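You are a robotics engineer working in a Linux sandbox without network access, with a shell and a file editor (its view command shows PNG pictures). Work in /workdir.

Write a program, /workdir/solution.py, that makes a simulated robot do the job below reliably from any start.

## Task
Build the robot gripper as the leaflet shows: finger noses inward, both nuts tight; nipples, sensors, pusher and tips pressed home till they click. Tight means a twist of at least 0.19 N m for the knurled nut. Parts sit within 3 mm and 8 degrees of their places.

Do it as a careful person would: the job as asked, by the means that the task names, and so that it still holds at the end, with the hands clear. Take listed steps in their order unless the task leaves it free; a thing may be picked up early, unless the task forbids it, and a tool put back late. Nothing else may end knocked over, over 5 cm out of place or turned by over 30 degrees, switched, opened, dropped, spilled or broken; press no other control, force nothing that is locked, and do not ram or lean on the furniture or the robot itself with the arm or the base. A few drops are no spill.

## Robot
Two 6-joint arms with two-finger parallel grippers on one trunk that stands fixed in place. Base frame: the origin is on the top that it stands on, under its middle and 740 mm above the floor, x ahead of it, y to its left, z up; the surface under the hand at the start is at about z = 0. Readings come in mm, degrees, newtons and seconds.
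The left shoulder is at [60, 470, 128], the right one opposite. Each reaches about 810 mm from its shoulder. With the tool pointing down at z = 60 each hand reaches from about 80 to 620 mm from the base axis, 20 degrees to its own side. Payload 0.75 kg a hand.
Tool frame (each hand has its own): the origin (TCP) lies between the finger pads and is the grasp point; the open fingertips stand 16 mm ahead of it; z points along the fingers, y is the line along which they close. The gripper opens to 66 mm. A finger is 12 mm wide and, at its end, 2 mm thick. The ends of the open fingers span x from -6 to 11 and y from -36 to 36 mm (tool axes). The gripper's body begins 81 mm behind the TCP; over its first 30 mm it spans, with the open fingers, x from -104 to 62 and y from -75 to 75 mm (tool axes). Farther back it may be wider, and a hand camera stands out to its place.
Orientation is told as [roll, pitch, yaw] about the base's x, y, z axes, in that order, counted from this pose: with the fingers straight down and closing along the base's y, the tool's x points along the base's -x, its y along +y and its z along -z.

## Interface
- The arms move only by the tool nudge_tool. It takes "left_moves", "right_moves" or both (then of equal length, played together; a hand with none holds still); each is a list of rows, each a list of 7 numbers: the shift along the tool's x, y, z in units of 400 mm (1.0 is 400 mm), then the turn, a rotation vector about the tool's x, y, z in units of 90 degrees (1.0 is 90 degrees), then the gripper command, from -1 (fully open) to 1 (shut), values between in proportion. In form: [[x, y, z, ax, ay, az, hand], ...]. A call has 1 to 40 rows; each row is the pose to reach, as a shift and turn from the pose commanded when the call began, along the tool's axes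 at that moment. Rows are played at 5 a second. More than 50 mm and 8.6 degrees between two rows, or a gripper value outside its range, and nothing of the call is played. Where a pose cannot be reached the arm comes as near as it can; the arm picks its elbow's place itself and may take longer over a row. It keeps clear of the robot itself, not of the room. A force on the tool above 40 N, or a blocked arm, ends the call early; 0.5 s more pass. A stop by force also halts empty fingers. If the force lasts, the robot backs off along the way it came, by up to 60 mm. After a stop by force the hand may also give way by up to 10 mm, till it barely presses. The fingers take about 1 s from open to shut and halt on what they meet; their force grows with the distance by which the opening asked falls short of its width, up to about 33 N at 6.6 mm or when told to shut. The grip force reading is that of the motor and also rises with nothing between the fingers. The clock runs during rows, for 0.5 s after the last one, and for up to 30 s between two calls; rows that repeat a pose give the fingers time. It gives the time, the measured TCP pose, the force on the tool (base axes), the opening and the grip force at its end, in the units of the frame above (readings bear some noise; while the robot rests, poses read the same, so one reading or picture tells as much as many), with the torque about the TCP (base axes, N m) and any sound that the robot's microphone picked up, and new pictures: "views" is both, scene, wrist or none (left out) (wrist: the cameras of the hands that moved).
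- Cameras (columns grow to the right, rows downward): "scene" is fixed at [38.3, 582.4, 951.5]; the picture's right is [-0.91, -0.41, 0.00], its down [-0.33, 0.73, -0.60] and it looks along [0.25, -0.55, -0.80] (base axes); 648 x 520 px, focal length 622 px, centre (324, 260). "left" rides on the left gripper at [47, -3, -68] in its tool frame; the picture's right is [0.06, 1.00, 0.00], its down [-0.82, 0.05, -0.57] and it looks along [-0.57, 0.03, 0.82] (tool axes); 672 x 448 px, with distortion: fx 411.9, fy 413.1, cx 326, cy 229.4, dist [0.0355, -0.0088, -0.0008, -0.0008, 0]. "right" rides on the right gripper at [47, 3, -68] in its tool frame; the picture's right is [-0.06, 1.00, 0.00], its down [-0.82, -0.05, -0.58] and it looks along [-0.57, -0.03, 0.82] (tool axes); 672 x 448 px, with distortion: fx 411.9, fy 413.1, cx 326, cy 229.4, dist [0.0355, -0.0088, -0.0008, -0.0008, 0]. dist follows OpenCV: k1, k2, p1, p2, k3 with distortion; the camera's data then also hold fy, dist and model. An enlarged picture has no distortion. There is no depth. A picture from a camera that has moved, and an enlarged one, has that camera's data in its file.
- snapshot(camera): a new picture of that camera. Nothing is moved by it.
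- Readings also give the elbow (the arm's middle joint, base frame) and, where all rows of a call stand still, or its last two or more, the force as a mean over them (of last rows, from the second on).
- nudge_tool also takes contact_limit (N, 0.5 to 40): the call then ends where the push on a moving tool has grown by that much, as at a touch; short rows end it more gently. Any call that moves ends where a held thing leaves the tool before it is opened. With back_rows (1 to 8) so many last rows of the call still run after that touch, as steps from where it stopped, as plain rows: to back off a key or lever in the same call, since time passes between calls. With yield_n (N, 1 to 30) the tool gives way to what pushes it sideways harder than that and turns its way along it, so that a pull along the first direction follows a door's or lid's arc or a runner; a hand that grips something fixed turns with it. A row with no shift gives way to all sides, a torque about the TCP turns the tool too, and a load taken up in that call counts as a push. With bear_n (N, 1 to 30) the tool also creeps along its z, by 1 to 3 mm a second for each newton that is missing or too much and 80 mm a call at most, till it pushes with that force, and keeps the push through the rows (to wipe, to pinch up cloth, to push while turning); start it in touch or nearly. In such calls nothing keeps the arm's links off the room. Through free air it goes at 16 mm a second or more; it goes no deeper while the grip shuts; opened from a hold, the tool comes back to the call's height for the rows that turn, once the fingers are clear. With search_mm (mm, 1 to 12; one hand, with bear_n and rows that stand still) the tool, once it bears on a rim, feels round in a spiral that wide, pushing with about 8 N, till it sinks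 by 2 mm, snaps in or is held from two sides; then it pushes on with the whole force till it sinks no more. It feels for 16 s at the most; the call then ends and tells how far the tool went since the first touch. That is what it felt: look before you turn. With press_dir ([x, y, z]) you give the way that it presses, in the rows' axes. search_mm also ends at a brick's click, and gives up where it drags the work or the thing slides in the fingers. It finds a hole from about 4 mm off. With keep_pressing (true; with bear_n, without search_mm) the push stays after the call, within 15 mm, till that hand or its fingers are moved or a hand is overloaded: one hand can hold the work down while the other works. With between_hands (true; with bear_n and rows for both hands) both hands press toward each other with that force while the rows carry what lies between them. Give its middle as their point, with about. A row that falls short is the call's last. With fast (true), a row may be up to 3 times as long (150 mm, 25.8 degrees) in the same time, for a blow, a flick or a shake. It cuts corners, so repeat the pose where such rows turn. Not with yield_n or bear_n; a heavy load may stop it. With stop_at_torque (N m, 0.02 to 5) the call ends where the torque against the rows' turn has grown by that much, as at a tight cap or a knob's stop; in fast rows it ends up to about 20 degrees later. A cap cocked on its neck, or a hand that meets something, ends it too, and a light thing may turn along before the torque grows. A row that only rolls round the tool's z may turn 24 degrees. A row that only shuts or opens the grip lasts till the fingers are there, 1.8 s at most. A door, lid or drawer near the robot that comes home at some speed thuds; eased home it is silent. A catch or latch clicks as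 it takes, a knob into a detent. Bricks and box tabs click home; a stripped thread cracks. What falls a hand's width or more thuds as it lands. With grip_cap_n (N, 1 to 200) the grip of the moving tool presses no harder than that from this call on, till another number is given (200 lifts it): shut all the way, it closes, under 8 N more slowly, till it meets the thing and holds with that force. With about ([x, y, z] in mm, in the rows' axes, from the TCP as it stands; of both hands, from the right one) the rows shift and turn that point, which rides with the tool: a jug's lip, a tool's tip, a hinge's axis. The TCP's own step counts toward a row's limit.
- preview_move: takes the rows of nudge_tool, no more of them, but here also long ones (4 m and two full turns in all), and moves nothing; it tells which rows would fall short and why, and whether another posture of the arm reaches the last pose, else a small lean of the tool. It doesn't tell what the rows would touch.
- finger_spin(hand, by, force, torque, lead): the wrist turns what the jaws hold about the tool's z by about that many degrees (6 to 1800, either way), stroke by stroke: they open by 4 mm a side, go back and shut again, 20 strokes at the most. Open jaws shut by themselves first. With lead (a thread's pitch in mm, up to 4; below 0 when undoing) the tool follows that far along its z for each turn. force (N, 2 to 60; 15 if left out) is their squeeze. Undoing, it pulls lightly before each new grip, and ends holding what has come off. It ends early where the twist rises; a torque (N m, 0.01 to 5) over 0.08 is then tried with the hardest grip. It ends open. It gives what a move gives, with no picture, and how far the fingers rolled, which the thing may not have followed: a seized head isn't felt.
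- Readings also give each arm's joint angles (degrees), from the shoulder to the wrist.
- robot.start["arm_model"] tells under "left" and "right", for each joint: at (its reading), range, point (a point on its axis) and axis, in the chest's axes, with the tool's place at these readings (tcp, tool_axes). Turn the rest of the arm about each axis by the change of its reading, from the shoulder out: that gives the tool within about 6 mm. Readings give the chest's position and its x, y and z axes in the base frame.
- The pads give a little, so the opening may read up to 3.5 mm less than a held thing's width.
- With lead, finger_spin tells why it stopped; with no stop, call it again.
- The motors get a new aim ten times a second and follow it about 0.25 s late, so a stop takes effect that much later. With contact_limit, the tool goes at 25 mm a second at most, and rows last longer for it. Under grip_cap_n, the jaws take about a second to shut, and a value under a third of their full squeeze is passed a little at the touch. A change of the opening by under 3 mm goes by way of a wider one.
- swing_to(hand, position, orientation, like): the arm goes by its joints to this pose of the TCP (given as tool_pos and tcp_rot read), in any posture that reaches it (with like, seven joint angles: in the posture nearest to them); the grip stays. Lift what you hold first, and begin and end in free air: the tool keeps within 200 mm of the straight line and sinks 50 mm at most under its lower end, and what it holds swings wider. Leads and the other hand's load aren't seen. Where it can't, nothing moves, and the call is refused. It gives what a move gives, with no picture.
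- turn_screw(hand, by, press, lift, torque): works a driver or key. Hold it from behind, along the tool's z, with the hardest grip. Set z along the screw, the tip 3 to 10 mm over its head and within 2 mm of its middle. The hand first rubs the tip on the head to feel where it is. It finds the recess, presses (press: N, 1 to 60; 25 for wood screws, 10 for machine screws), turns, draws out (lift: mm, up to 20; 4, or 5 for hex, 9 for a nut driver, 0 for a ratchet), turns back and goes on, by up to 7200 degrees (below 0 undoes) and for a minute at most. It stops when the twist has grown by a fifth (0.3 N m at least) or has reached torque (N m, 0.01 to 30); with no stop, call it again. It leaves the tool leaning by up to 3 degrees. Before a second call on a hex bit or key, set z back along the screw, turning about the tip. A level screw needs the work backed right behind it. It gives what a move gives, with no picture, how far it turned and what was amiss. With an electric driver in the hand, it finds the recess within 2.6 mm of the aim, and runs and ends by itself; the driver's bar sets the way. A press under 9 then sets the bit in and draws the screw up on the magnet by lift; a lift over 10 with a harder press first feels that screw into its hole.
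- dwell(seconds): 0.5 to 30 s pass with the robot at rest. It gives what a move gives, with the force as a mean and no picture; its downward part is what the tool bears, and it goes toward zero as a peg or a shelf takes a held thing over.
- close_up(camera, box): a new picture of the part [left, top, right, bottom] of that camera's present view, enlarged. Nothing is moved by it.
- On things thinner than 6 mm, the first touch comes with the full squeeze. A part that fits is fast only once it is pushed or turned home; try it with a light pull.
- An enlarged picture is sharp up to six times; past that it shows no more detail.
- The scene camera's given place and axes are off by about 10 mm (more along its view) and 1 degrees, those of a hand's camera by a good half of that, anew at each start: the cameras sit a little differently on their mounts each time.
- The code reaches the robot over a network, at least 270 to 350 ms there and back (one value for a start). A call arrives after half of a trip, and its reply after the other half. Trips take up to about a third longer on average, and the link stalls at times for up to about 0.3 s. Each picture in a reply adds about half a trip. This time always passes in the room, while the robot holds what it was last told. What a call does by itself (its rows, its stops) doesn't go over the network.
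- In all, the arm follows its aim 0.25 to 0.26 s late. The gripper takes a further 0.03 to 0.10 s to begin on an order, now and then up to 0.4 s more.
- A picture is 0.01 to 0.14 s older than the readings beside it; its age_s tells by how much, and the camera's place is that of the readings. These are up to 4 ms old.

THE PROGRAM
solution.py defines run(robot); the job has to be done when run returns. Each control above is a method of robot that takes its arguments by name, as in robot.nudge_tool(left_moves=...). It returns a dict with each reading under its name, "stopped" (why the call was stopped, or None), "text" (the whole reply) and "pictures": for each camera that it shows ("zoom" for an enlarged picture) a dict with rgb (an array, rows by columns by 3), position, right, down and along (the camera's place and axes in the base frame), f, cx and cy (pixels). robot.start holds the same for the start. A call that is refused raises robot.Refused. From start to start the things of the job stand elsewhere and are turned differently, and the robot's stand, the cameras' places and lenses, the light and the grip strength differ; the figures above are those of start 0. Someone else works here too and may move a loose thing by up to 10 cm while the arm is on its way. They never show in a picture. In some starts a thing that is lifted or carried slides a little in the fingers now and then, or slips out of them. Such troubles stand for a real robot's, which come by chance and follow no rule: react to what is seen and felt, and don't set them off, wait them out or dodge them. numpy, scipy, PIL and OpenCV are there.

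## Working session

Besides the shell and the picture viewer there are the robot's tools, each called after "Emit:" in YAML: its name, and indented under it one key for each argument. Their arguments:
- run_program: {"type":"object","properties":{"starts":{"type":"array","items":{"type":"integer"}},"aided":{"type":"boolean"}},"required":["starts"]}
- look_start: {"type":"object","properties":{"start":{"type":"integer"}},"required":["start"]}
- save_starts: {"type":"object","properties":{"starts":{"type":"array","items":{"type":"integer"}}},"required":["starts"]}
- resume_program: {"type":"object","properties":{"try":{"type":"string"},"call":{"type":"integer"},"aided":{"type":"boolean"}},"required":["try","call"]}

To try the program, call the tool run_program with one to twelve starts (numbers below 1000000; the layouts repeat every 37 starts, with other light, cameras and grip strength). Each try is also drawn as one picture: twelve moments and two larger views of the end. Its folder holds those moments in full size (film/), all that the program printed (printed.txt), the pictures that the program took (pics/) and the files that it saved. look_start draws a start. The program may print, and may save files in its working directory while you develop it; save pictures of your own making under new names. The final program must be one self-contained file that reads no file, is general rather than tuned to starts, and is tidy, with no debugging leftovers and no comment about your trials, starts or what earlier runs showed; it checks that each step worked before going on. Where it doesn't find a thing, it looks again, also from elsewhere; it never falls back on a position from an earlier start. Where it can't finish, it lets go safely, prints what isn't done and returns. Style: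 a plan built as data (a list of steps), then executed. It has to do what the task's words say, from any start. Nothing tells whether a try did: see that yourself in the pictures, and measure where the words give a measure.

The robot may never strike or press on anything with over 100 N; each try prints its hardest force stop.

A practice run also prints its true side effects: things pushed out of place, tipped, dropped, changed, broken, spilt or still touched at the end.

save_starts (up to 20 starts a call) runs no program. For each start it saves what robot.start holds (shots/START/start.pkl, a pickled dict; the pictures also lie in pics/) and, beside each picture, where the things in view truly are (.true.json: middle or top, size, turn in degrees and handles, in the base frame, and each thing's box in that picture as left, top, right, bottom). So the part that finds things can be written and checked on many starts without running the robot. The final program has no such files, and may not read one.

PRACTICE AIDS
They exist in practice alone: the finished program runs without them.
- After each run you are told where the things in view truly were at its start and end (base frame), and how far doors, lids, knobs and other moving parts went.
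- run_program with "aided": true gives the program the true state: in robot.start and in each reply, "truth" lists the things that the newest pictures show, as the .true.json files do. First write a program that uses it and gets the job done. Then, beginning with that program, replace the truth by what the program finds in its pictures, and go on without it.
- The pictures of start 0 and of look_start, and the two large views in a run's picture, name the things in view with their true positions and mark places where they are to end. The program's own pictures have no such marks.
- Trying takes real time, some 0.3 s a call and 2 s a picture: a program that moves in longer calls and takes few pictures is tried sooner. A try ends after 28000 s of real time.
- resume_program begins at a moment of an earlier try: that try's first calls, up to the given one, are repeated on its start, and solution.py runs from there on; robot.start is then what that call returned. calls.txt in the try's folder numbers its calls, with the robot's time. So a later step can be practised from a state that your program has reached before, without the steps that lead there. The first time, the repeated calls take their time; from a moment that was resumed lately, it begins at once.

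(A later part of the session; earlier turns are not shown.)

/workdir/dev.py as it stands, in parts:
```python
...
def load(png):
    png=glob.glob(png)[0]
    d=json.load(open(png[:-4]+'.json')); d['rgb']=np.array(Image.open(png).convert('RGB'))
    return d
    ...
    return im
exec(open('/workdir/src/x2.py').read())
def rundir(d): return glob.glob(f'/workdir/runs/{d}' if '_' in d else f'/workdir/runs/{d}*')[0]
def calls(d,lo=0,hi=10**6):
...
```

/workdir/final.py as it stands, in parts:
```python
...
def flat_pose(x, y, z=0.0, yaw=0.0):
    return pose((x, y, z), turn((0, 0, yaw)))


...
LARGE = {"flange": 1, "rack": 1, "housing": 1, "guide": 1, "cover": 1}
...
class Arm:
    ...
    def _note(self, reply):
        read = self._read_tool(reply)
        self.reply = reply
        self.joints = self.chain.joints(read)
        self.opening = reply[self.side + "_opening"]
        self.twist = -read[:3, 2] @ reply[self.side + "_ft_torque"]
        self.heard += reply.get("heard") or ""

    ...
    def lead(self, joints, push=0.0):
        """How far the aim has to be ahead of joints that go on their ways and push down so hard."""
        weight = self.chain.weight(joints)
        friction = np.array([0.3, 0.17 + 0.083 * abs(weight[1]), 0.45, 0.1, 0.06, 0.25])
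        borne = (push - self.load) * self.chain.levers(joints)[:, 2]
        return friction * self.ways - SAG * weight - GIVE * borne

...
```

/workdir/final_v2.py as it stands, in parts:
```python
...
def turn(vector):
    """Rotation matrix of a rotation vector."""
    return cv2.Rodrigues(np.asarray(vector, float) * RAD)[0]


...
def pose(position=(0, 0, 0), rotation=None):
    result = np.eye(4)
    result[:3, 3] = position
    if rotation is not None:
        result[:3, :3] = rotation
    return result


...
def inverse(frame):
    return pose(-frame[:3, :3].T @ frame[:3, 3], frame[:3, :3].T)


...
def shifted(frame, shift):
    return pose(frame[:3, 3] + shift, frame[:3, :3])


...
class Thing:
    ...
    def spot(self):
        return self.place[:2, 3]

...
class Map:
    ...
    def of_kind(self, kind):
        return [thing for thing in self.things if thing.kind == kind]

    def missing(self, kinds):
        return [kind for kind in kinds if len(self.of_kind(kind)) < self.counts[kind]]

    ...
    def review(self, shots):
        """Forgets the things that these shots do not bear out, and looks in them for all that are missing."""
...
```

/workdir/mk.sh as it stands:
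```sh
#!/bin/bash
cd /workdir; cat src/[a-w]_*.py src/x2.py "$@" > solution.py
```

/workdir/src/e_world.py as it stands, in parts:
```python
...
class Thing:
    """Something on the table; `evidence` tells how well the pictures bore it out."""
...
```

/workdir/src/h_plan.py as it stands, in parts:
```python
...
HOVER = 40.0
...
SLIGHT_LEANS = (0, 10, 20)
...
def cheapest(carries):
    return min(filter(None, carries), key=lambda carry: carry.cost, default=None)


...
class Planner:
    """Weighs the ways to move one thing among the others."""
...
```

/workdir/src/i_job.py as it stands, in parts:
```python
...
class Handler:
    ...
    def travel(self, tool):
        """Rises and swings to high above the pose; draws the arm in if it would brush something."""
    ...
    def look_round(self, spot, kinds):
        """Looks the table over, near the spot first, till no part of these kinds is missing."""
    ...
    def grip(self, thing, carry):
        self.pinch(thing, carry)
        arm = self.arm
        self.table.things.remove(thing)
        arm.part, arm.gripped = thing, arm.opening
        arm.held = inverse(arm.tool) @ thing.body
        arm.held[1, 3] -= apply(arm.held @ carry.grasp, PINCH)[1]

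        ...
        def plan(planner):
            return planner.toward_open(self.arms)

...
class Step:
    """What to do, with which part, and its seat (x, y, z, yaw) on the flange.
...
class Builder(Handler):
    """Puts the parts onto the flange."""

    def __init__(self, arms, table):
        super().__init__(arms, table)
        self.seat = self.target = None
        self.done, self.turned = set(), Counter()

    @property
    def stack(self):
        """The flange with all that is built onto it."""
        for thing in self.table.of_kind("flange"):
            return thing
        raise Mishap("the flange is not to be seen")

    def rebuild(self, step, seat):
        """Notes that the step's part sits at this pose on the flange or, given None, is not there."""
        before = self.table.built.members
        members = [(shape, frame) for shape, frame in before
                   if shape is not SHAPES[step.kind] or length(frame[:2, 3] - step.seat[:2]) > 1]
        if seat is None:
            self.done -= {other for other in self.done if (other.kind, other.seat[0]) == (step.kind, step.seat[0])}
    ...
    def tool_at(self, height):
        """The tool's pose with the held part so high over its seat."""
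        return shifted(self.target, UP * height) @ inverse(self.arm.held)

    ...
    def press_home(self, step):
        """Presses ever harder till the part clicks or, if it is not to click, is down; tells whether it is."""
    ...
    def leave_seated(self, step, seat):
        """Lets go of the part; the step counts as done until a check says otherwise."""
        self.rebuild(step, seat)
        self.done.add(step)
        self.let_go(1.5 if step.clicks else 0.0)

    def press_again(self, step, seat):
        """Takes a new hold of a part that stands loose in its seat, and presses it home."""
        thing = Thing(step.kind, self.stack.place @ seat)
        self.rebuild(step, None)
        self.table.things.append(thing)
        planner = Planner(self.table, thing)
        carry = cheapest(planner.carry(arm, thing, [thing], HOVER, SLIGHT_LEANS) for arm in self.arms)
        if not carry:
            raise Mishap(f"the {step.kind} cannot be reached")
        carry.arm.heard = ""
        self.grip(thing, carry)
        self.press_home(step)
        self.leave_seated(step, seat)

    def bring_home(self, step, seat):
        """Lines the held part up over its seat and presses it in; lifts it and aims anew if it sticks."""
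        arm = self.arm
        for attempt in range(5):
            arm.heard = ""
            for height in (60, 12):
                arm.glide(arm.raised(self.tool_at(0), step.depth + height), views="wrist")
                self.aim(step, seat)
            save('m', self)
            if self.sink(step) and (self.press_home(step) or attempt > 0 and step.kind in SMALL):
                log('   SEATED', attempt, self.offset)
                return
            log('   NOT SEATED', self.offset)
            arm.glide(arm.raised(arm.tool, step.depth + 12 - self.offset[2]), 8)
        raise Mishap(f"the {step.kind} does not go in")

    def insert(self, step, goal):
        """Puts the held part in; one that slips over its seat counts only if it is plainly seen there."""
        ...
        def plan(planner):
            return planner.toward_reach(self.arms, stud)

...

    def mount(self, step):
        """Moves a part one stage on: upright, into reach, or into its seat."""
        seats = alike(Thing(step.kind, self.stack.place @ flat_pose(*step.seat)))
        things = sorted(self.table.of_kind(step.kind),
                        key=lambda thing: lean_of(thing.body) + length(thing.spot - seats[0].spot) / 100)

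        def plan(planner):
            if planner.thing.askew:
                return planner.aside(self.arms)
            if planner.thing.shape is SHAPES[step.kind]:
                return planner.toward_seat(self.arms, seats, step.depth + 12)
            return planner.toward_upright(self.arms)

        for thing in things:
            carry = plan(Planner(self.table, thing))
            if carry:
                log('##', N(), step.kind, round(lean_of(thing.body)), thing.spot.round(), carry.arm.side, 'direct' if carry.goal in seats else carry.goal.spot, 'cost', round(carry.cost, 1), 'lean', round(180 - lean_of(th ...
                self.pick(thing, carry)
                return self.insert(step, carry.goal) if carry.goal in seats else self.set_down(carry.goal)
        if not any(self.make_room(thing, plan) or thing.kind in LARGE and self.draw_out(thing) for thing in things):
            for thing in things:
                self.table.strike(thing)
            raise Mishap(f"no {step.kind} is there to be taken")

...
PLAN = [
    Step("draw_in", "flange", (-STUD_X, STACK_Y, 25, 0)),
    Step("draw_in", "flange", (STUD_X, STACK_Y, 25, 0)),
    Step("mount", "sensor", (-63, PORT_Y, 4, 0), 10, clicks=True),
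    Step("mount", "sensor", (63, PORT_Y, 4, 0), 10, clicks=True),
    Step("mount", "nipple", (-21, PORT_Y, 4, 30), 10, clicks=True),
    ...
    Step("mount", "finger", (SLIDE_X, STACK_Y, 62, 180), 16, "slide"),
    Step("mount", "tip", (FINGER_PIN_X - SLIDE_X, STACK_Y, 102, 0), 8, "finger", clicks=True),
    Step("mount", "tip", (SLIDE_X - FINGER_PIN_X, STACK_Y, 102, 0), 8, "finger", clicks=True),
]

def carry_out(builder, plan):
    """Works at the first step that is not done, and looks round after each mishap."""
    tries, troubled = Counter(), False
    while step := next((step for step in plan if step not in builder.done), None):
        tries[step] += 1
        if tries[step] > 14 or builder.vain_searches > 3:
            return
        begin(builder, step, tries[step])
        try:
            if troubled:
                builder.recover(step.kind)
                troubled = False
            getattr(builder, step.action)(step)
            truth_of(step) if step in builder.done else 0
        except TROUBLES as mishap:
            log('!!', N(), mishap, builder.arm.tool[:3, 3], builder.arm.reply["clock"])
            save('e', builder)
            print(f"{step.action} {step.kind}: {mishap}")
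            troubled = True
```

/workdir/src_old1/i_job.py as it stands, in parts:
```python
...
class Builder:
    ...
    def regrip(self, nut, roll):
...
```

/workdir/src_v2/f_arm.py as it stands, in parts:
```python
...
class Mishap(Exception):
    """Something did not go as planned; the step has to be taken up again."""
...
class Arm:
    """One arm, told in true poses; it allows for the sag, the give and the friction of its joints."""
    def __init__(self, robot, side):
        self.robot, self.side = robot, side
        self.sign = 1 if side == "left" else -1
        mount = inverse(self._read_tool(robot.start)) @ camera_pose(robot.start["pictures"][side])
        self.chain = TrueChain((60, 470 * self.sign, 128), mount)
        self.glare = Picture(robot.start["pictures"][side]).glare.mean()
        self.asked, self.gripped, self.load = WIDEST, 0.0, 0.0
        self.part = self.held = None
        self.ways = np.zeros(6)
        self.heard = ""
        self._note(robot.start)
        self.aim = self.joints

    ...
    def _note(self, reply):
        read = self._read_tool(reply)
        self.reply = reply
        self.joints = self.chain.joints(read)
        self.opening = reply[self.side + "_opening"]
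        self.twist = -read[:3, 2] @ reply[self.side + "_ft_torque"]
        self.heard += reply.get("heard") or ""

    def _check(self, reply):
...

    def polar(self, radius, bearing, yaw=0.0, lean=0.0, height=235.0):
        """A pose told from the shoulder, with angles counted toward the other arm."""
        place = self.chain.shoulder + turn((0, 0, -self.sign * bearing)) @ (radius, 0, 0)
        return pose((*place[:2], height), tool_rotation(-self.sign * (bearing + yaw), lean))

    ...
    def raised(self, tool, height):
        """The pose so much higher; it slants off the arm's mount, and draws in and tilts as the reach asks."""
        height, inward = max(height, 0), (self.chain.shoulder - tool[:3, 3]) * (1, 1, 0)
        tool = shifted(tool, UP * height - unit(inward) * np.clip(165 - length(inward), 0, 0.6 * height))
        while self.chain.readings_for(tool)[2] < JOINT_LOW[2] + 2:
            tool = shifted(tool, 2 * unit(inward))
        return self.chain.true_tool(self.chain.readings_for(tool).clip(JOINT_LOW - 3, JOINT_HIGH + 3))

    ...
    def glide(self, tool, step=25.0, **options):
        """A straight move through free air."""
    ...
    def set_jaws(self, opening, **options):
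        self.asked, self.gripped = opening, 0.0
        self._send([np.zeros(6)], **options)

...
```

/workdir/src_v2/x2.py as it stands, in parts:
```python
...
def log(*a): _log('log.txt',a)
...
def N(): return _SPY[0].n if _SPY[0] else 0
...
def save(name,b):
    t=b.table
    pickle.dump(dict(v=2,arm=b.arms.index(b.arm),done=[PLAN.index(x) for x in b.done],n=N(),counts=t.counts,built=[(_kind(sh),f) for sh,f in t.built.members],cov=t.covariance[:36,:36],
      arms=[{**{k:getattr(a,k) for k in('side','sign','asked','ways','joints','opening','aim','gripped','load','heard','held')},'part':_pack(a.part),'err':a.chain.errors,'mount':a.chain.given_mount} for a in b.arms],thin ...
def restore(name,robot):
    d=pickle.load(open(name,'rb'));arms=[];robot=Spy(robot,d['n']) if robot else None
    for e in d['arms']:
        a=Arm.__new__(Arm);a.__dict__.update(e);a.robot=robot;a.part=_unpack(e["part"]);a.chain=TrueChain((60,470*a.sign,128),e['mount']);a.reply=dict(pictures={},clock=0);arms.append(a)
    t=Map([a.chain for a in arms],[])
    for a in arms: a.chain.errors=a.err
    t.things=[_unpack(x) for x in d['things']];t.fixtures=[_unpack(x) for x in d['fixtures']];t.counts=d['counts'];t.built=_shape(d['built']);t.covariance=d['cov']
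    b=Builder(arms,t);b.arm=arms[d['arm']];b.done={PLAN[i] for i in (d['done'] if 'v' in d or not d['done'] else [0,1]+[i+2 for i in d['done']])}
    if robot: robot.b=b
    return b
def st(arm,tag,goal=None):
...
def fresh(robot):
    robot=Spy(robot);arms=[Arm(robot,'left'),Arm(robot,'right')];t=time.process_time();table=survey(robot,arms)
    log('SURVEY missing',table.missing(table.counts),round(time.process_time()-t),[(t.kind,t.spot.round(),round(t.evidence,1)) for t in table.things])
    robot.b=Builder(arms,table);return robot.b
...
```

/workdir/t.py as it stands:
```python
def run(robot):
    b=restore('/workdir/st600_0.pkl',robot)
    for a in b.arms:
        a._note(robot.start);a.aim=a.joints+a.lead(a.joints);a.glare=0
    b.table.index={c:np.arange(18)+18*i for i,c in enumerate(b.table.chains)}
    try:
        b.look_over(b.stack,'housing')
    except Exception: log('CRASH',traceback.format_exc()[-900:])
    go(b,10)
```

```bash
cd /workdir && python3 - <<'E'
def sub(f,a,b):
    s=open(f).read(); assert s.count(a)==1,(f,a,s.count(a)); open(f,'w').write(s.replace(a,b))
sub('src/f_arm.py','''    def polar(self''','''    @property
    def popped(self):
        """Whether a part was last heard to come loose."""
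        return self.heard.rfind("pop") > self.heard.rfind("snap")

    def polar(self''')
sub('src/i_job.py','''    def mount(self, step):
        """Moves a part one stage on: upright, into reach, or into its seat."""
''','''    def doubt_clicks(self):
        """Notes each part that has clicked as standing loose in its seat, if it can be put in anew."""
        for arm in self.arms:
            arm.heard = ""
        for step in [step for step in self.done if step.clicks]:
            thing = Thing(step.kind, self.stack.place @ flat_pose(*step.seat))
            self.rebuild(step, None)
            if self.regrip(thing):
                self.table.things.append(thing)
            else:
                log('   CANNOT RESEAT', step)
                self.rebuild(step, flat_pose(*step.seat))
                self.done.add(step)

    def mount(self, step):
        """Moves a part one stage on: off the flange, upright, into reach, or into its seat."""
''')
sub('src/i_job.py','''            carry = plan(Planner(self.table, thing))
            if carry:
                log('##', N(), step.kind''','''            if thing.kind in LARGE and not thing.askew and any(arm.popped for arm in self.arms):
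                return self.doubt_clicks()
            carry = plan(Planner(self.table, thing))
            if carry:
                log('##', N(), step.kind''')
sub('src/i_job.py','''        planner = Planner(self.table, thing)
        carry = cheapest(planner.carry(arm, thing, [thing], HOVER, SLIGHT_LEANS) for arm in self.arms)
''','''        carry = self.regrip(thing)
''')
sub('src/i_job.py','''    def press_again(self, step, seat):
''','''    def regrip(self, thing):
        """The easiest way to take hold of a part that stands in its seat, or None."""
        planner = Planner(self.table, thing)
        return cheapest(planner.carry(arm, thing, [thing], HOVER, SLIGHT_LEANS) for arm in self.arms)

    def press_again(self, step, seat):
''')
E
./mk.sh t.py
```

```text
(no output)
```

Emit:
resume_program:
  try: "072_start600"
  call: 353
  aided: true

```text
start 600: the program ran to its end; ended at 939 s after 145 calls; force stops 0; side effects: none; picture: runs/075_start600/film.png
truly, at the start (base frame, mm): gripper flange middle [345.0, 155.0, 37.0], turned 144.0 degrees; dowel pin middle [149.0, -209.0, 15.0], turned 179.0 degrees; dowel pin middle [374.0, -186.0, 15.0], turned 45.0 degrees; orange cushion ring middle [502.0, -120.0, 5.0], turned -83.0 degrees; yellow housing middle [92.0, 211.0, 12.0], turned 104.0 degrees; piston middle [402.0, -322.0, 24.0], turned 78.0 degrees; blue guide plate middle [271.0, 384.0, 7.0], turned -168.0 degrees; jaw slide middle [202.0, 40.0, 18.0], turned -78.0 degrees; jaw slide middle [210.0, -286.0, 18.0], turned 147.0 degrees; black cover plate middle [419.0, 406.0, 5.0], turned -101.0 degrees; gripper finger middle [485.0, -242.0, 24.0], turned 178.0 degrees; gripper finger middle [185.0, -32.0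, 24.0], turned 0.0 degrees; brass hose nipple middle [400.0, -143.0, 17.0], turned -125.0 degrees; brass hose nipple middle [474.0, 138.0, 17.0], turned 5.0 degrees; green sensor middle [309.0, 30.0, 18.0], turned 128.0 degrees; green sensor middle [78.0, -17.0, 18.0], turned 15.0 degrees
truly, at the end (base frame, mm): gripper flange middle [345.0, 155.0, 37.0], turned 145.0 degrees; dowel pin middle [298.0, 162.0, 18.0], turned -174.0 degrees; orange cushion ring middle [332.0, 137.0, 19.0], turned -30.0 degrees; yellow housing middle [332.0, 138.0, 26.0], turned 145.0 degrees; piston middle [402.0, -322.0, 24.0], turned 78.0 degrees; blue guide plate middle [271.0, 384.0, 7.0], turned -168.0 degrees; jaw slide middle [202.0, 40.0, 18.0], turned -78.0 degrees; jaw slide middle [210.0, -286.0, 18.0], turned 147.0 degrees; black cover plate middle [419.0, 406.0, 5.0], turned -101.0 degrees; gripper finger middle [485.0, -242.0, 24.0], turned 178.0 degrees; gripper finger middle [185.0, -32.0, 24.0], turned 0.0 degrees; brass hose nipple middle [346.0, 194.0, 21.0], turned -156.0 degrees; brass hose nipple middle [380.0, 169.0, 21.0], turned -35.0 degrees; green sensor middle [415.0, 145.0, 22.0], turned 111.0 degrees; green sensor middle [312.0, 218.0, 22.0], turned 41.0 degrees; knurled nut middle [413.0, -26.0, 9.0], turned -19.0 degrees
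```

```bash
cd /workdir && d=$(ls -d runs/*_start600 | tail -1); echo $d; grep -E "STEP|HEARD|snap|##|!!|SEATED|TRUE|CRASH|CANNOT|DONE|FAILED|LOOSE|looked" $d/log.txt | cut -c1-150
```

```text
runs/075_start600
12 looked over 6 [] [('housing', array([347.3, 163.6, 38.4]), 40, 40, 9.0)]
=== STEP 9 mount housing try 1 call 12 t 658.7
## 12 housing 40 [352. 170.] left [110. 168.] cost 8.2 lean 40 joints [-65. 29. 93. 35. 82. -41.] [-80. 1. 130. 0. 48. 10.]
18 HEARD pop
=== STEP 9 mount housing try 2 call 29 t 709.8
=== STEP 2 mount sensor try 1 call 29 t 709.8
## 29 sensor 0 [419. 140.] left direct cost 3.2 lean 0 joints [-43. 33. 80. 0. 68. 38.] [-43. 33. 80. 0. 68. 38.]
36 HEARD pop
46 l down miss [0. 0.5 1.9] [ 0.8 -0.7 0. ] F [1.8, 0.6, 6.0] open 12.6 snap
SEATED 0 [0.01 0.54 1.93]
=== STEP 3 mount sensor try 1 call 49 t 749.6
## 49 sensor 0 [317. 214.] left direct cost 3.1 lean 0 joints [-45. 12. 113. 0. 55. -39.] [-45. 12. 113. 0. 55. -39.]
NOT SEATED [ 1.33 0.22 10.5 ]
72 l down miss [-0.8 -0.2 -0. ] [ 0. 0. -0.3] F [1.0, -1.1, 7.3] open 12.6 snap
SEATED 1 [-0.85 -0.19 -0.02]
=== STEP 4 mount nipple try 1 call 75 t 803.9
## 75 nipple 0 [385. 165.] left direct cost 4.2 lean 0 joints [-43. 25. 92. 0. 62. 23.] [-43. 26. 92. 0. 62. 23.]
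84 HEARD pop
94 l pressed 8 miss [ 0.5 0.1 -0.6] [ 0.7 -0.3 -0.1] F [-2.8, 2.1, 10.8] open 15.5 snap
SEATED 0 [ 0.41 0.06 -0.51]
=== STEP 5 mount nipple try 1 call 97 t 843.5
## 97 nipple 0 [351. 189.] left direct cost 4.1 lean 0 joints [-44. 19. 103. 0. 58. 22.] [-44. 19. 103. 0. 58. 22.]
104 HEARD pop
114 l pressed 8 miss [ 0.2 -0. -0.2] [ 1.5 0.2 -0.3] F [-4.2, 2.5, 8.6] open 15.5 snap
SEATED 0 [ 0.19 -0.14 -0.22]
=== STEP 9 mount housing try 3 call 117 t 884.0
## 117 housing 0 [108. 168.] left direct cost 1.7 lean 0 joints [-81. 4. 127. 0. 49. 9.] [-50. 23. 94. 0. 62. -15.]
SEATED 0 [-0.17 0.15 1.01]
TRUE housing [ 0.9 -0.6 -0. ] 180 0.0 flange [345.0, 155.0, 37.0] 145.0
ALL DONE []
TRUE flange [ 74. -22. -25.1] 0 0.0 flange [345.0, 155.0, 37.0] 145.0
TRUE flange [-74. -22. -25.1] 0 0.0 flange [345.0, 155.0, 37.0] 145.0
TRUE sensor [-0.1 0. -0. ] 0 -34.0 flange [345.0, 155.0, 37.0] 145.0
TRUE sensor [ 0.2 -0.7 -0. ] 0 -104.0 flange [345.0, 155.0, 37.0] 145.0
TRUE nipple [0.4 0.5 0.5] 0 -180.0 flange [345.0, 155.0, 37.0] 145.0
TRUE nipple [ 0.6 -0.5 0.5] 0 59.0 flange [345.0, 155.0, 37.0] 145.0
TRUE ring [ 0.3 0.2 -0. ] 0 -175.0 flange [345.0, 155.0, 37.0] 145.0
TRUE pin [ 0.7 0.4 -0. ] 0 -39.0 flange [345.0, 155.0, 37.0] 145.0
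TRUE pin [ 0.5 -0.8 -0. ] 0 41.0 flange [345.0, 155.0, 37.0] 145.0
TRUE housing [ 0.9 -0.6 -0. ] 180 0.0 flange [345.0, 155.0, 37.0] 145.0
```

```bash
cd /workdir && python3 - <<'E'
import pickle,glob,os
for d in sorted(glob.glob('runs/0[4-7]*/calls.pkl'))[-75:]:
    f=open(d,'rb');h=[];n=0
    while True:
        try: n,name,k,r=pickle.load(f)
        except Exception: break
        if r.get('heard'): h.append((n,name,r['heard']))
    done='ALL DONE' in open(os.path.dirname(d)+'/log.txt').read() if os.path.exists(os.path.dirname(d)+'/log.txt') else None
    s=''.join(x[2] for x in h)
    if done and n>600 or 'pop' in s: print(d[5:-10],n,done,s.count('snap')-s.count('pop'),[(x[0],x[2]) for x in h if x[2]!='snap' or 'pop' in s and n<400],{x[1] for x in h}-{'nudge_tool'})
E
cat > t.py <<'E'
def run(robot):
    b=restore('/workdir/st600_0.pkl',robot)
    for a in b.arms:
        a._note(robot.start);a.aim=a.joints+a.lead(a.joints);a.glare=0
    b.table.index={c:np.arange(18)+18*i for i,c in enumerate(b.table.chains)}
    b.table.things.append(Thing('housing',pickle.load(open('/workdir/h600.pkl','rb'))))
    b.mount(PLAN[9])
    for step in PLAN[3],PLAN[2]:
        log('=== press again',step.kind)
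        b.target=b.stack.place@flat_pose(*step.seat)
        b.press_again(step,flat_pose(*step.seat))
E
cp /tmp/h600.pkl . ; ./mk.sh t.py
```

```text
050_start20 1100 True 7 [] set()
050_start21 898 True 7 [] set()
050_start22 886 True 7 [] set()
050_start26 1099 True 7 [] set()
050_start45 1003 True 7 [] set()
050_start50 837 True 7 [] set()
050_start54 737 True 7 [] set()
053_start24 892 True 7 [] set()
053_start25 1007 True 7 [] set()
053_start37 795 True 7 [] set()
053_start39 896 True 7 [] set()
053_start41 1172 True 7 [] set()
053_start44 700 True 7 [] set()
053_start46 762 True 7 [] set()
053_start49 779 True 7 [] set()
053_start51 983 True 7 [] set()
056_start23 741 True 7 [] set()
056_start38 991 True 7 [] set()
056_start40 795 True 7 [] set()
056_start42 797 True 7 [] set()
056_start43 889 True 7 [] set()
056_start47 940 True 7 [] set()
056_start48 1201 True 7 [] set()
056_start52 832 True 7 [] set()
056_start55 895 True 7 [] set()
057_start53 906 True 7 [] set()
057_start55 836 True 7 [] set()
057_start57 875 True 7 [] set()
057_start58 766 True 7 [] set()
057_start59 918 True 7 [(271, 'thud')] set()
057_start60 830 True 7 [] set()
057_start62 977 True 7 [] set()
057_start63 977 True 7 [] set()
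064_start56 993 True 7 [] set()
064_start75 914 True 7 [] set()
064_start77 918 True 7 [] set()
064_start79 802 True 7 [] set()
064_start81 763 True 7 [] set()
064_start83 914 True 7 [] set()
064_start85 1223 True 7 [] set()
064_start87 1054 True 7 [] set()
068_start100 954 True 7 [] set()
068_start108 766 True 7 [] set()
068_start71 1164 True 7 [] set()
068_start92 662 True 7 [] set()
068_start94 844 True 7 [] set()
068_start96 881 True 7 [] set()
068_start98 1209 True 7 [] set()
068_start99 1014 True 7 [] set()
070_start78 906 True 0 [] set()
071_start78 986 True 1 [] set()
074_start600 58 True -1 [(18, 'pop')] set()
075_start600 145 True 0 [(18, 'pop'), (36, 'pop'), (46, 'snap'), (72, 'snap'), (84, 'pop'), (94, 'snap'), (104, 'pop'), (114, 'snap')] set()
```

Emit:
resume_program:
  try: "072_start600"
  call: 353
  aided: true

```text
start 600: the program ran to its end; ended at 712 s after 38 calls; force stops 0; side effects: none; picture: runs/076_start600/film.png
truly, at the start (base frame, mm): gripper flange middle [345.0, 155.0, 37.0], turned 144.0 degrees; dowel pin middle [149.0, -209.0, 15.0], turned 179.0 degrees; dowel pin middle [374.0, -186.0, 15.0], turned 45.0 degrees; orange cushion ring middle [502.0, -120.0, 5.0], turned -83.0 degrees; yellow housing middle [92.0, 211.0, 12.0], turned 104.0 degrees; piston middle [402.0, -322.0, 24.0], turned 78.0 degrees; blue guide plate middle [271.0, 384.0, 7.0], turned -168.0 degrees; jaw slide middle [202.0, 40.0, 18.0], turned -78.0 degrees; jaw slide middle [210.0, -286.0, 18.0], turned 147.0 degrees; black cover plate middle [419.0, 406.0, 5.0], turned -101.0 degrees; gripper finger middle [485.0, -242.0, 24.0], turned 178.0 degrees; gripper finger middle [185.0, -32.0, 24.0], turned 0.0 degrees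; brass hose nipple middle [400.0, -143.0, 17.0], turned -125.0 degrees; brass hose nipple middle [474.0, 138.0, 17.0], turned 5.0 degrees; green sensor middle [309.0, 30.0, 18.0], turned 128.0 degrees; green sensor middle [78.0, -17.0, 18.0], turned 15.0 degrees
truly, at the end (base frame, mm):
```

```bash
cd /workdir && d=$(ls -d runs/*_start600 | tail -1); echo $d; grep -E "===|HEARD|snap|##|!!|pressed|shut" $d/log.txt | cut -c1-150
```

```text
runs/076_start600
## 0 housing 40 [351. 170.] left [110. 168.] cost 8.0 lean 40 joints [-65. 29. 93. 35. 82. -41.] [-80. 1. 130. 0. 48. 10.]
6 HEARD pop
6 l shut miss [-0.1 0.6 -0.2] [ 0.3 -0. 0.3] F [-1.5, 2.1, 3.0] open 45.7 pop
=== press again sensor
23 l shut miss [-0.1 -0.3 -1.7] [-0.4 0. 0.1] F [-0.2, -1.9, 3.1] open 12.6 snap
=== press again sensor
32 l shut miss [ 0.1 0.5 -2.6] [-0.8 0.8 -0.2] F [3.5, -3.3, 5.6] open 12.6
33 l pressed 8 miss [1. 0.1 0.1] [-0.1 0.1 0.2] F [-1.8, 2.8, 13.2] open 12.6
34 l pressed 14 miss [ 1. -0.3 0.4] [0.3 0.3 0. ] F [3.9, -1.6, 19.7] open 12.6
35 l pressed 20 miss [ 1. -0.2 0.6] [ 0.2 0.4 -0.1] F [-0.8, 1.6, 24.9] open 12.6
```

```bash
cd /workdir && python3 - <<'E'
import re
def sub(f,a,b):
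    s=open(f).read(); assert s.count(a)==1,(f,a,s.count(a)); open(f,'w').write(s.replace(a,b))
def between(f,a,b,new):
    s=open(f).read(); i=s.index(a); j=s.index(b,i); open(f,'w').write(s[:i]+new+s[j:])
between('src/f_arm.py','    @property\n    def popped','    def polar(self','')
sub('src/f_arm.py','''        self.heard = ""
''','''        self.heard, self.latched = "", 0
''')
sub('src/f_arm.py','''        self.heard += reply.get("heard") or ""
''','''        sounds = reply.get("heard") or ""
        self.heard += sounds
        self.latched += sounds.count("snap") - sounds.count("pop")
''')
J='src/i_job.py'
between(J,'    def doubt_clicks','    def mount(self','')
sub(J,'''            if thing.kind in LARGE and not thing.askew and any(arm.popped for arm in self.arms):
                return self.doubt_clicks()
''','')
between(J,'    def regrip','    def bring_home','''    def press_again(self, step, seat):
        """Takes a new hold of a part that may be loose in its seat, and presses it; tells whether it could."""
        thing = Thing(step.kind, self.stack.place @ seat)
        self.rebuild(step, None)
        planner = Planner(self.table, thing)
        carry = cheapest(planner.carry(arm, thing, [thing], HOVER, SLIGHT_LEANS) for arm in self.arms)
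        log('##', N(), 'PRESS', step.kind, step.seat[0], carry and carry.cost)
        if not carry:
            self.rebuild(step, seat)
            self.done.add(step)
            return False
        self.table.things.append(thing)
        self.target, carry.arm.heard = thing.place, ""
        self.grip(thing, carry)
        self.press_home(step)
        self.leave_seated(step, seat)
        return True

    @property
    def all_latched(self):
        """Whether, by the sounds so far, no part that was built in has come loose."""
        return sum(arm.latched for arm in self.arms) >= sum(step.clicks for step in self.done)

    def secure(self):
        """If some part was heard to come loose, presses one after the other till it has clicked again."""
        for step in sorted(self.done, key=lambda step: step.seat[::-1]):
            if self.all_latched:
                self.pressed.clear()
            elif step.clicks and self.pressed[step] < 2:
                self.pressed[step] += self.press_again(step, flat_pose(*step.seat))

    def check_clicks(self, step):
        if self.all_latched:
            self.done.add(step)

''')
sub(J,'key=lambda step: step.seat[::-1]','key=lambda step: (step.seat[2], step.seat[0])')
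sub(J,'self.done, self.turned = set(), Counter()','self.done, self.turned, self.pressed = set(), Counter(), Counter()')
sub(J,'''8, "finger", clicks=True),
]''','''8, "finger", clicks=True),
    Step("check_clicks", "flange", (0, 0, 0, 0)),
]''')
sub(J,'''                troubled = False
            getattr''','''                troubled = False
            builder.secure()
            getattr''')
sub('src/x2.py','a.robot=robot;','a.robot=robot;a.latched=0;')
sub('src/x2.py','    if robot: robot.b=b\n','    arms[0].latched=sum(x.clicks for x in b.done)\n    if robot: robot.b=b\n')
E
cat > t.py <<'E'
def run(robot):
    b=fresh(robot);rng=np.random.default_rng(int(abs(robot.start['left_tool_pos'][0])*10))
    small=[2,4,6,7][int(rng.integers(4))]
    plan=[PLAN[i] for i in (small,9,11,14)];dropped=set();insert=Builder.insert;quick=[False];look_round=Builder.look_round
    def dropping(self,step,goal):
        if step.kind in dropped: return insert(self,step,goal)
        dropped.add(step.kind);arm=self.arm;self.target=goal.place;R=self.stack.place[:3,:3]
        if step.kind in LARGE:
            off=R@(rng.uniform(-60,60),rng.uniform(-35,15),0);self.travel(shifted(self.tool_at(0),off))
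            if rng.random()<0.5: arm.glide(arm.raised(shifted(self.tool_at(0),off),step.depth+35))
        else:
            off=R@(rng.uniform(-40,40)-step.seat[0],rng.uniform(-15,0)-step.seat[1],0);self.travel(shifted(self.tool_at(0),off))
            arm.glide(arm.raised(shifted(self.tool_at(0),off),step.depth+20)@pose(rotation=turn((0,rng.uniform(10,30),0))))
        log('DROP',N(),step.kind,(inverse(self.stack.place)@arm.body)[:3,3])
        arm.part,arm.load=None,0.0;arm.set_jaws(66);quick[0]=True
        raise Mishap('dropped on purpose')
    def short(self,spot,kinds):
        if not quick[0]: return look_round(self,spot,kinds)
        quick[0]=False;review=self.table.review
        def once(shots): review(shots);raise StopIteration
        self.table.review=once
        try: look_round(self,spot,kinds)
        except StopIteration: log(N(),'   looked round once',self.table.missing(self.table.counts),[(t.kind,t.spot.round()) for k in kinds for t in self.table.of_kind(k)]);save('o',self)
        finally: del self.table.review
    Builder.insert,Builder.look_round=dropping,short
    global begin
    old=begin
    def begin(b,step,n):
        old(b,step,n)
        if N()>400 or b.vain_searches>0: raise KeyboardInterrupt
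    try:
        carry_out(b,plan);log('ALL DONE' if all(x in b.done for x in plan) else 'FAILED')
    except KeyboardInterrupt: log('STOPPED')
    except Exception: log('CRASH',traceback.format_exc()[-900:])
E
./mk.sh t.py; python3 fin.py; python3 - <<'E'
from dev import *
Arm.is_held_off=lambda s,t:False
b=restore('st600_0.pkl',None)
b.table.things=[b.stack]
for step in PLAN[9:]:
    if step.action=='mount': b.rebuild(step,flat_pose(*step.seat));b.done.add(step)
b.arms[0].latched=6
Builder.grip=lambda s,t,c:s.table.things.remove(t);Builder.press_home=lambda s,x:0;Builder.let_go=lambda s,x:0
b.secure();print(b.pressed.values(),len(b.done),b.table.counts)
E
```

```text
lines 2398 unused []
undefined set()
long []
## 0 PRESS sensor -63 4.741108459576806
## 0 PRESS nipple -21 6.290713265570849
## 0 PRESS nipple 21 6.242793656405791
## 0 PRESS sensor 63 4.571622723603387
## 0 PRESS pusher 0 4.387439035709646
## 0 PRESS tip -20.7 2.807615591428756
## 0 PRESS tip 20.7 2.735278536517164
dict_values([1, 1, 1, 1, 1, 1, 1]) 22 {'flange': 1, 'rack': 1, 'housing': 0, 'guide': 0, 'cover': 0, 'sensor': 0, 'nipple': 0, 'ring': 0, 'pin': 0, 'piston': 0, 'slide': 0, 'pusher': 0, 'nut': 0, 'finger': 0, 'tip': 0}
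```

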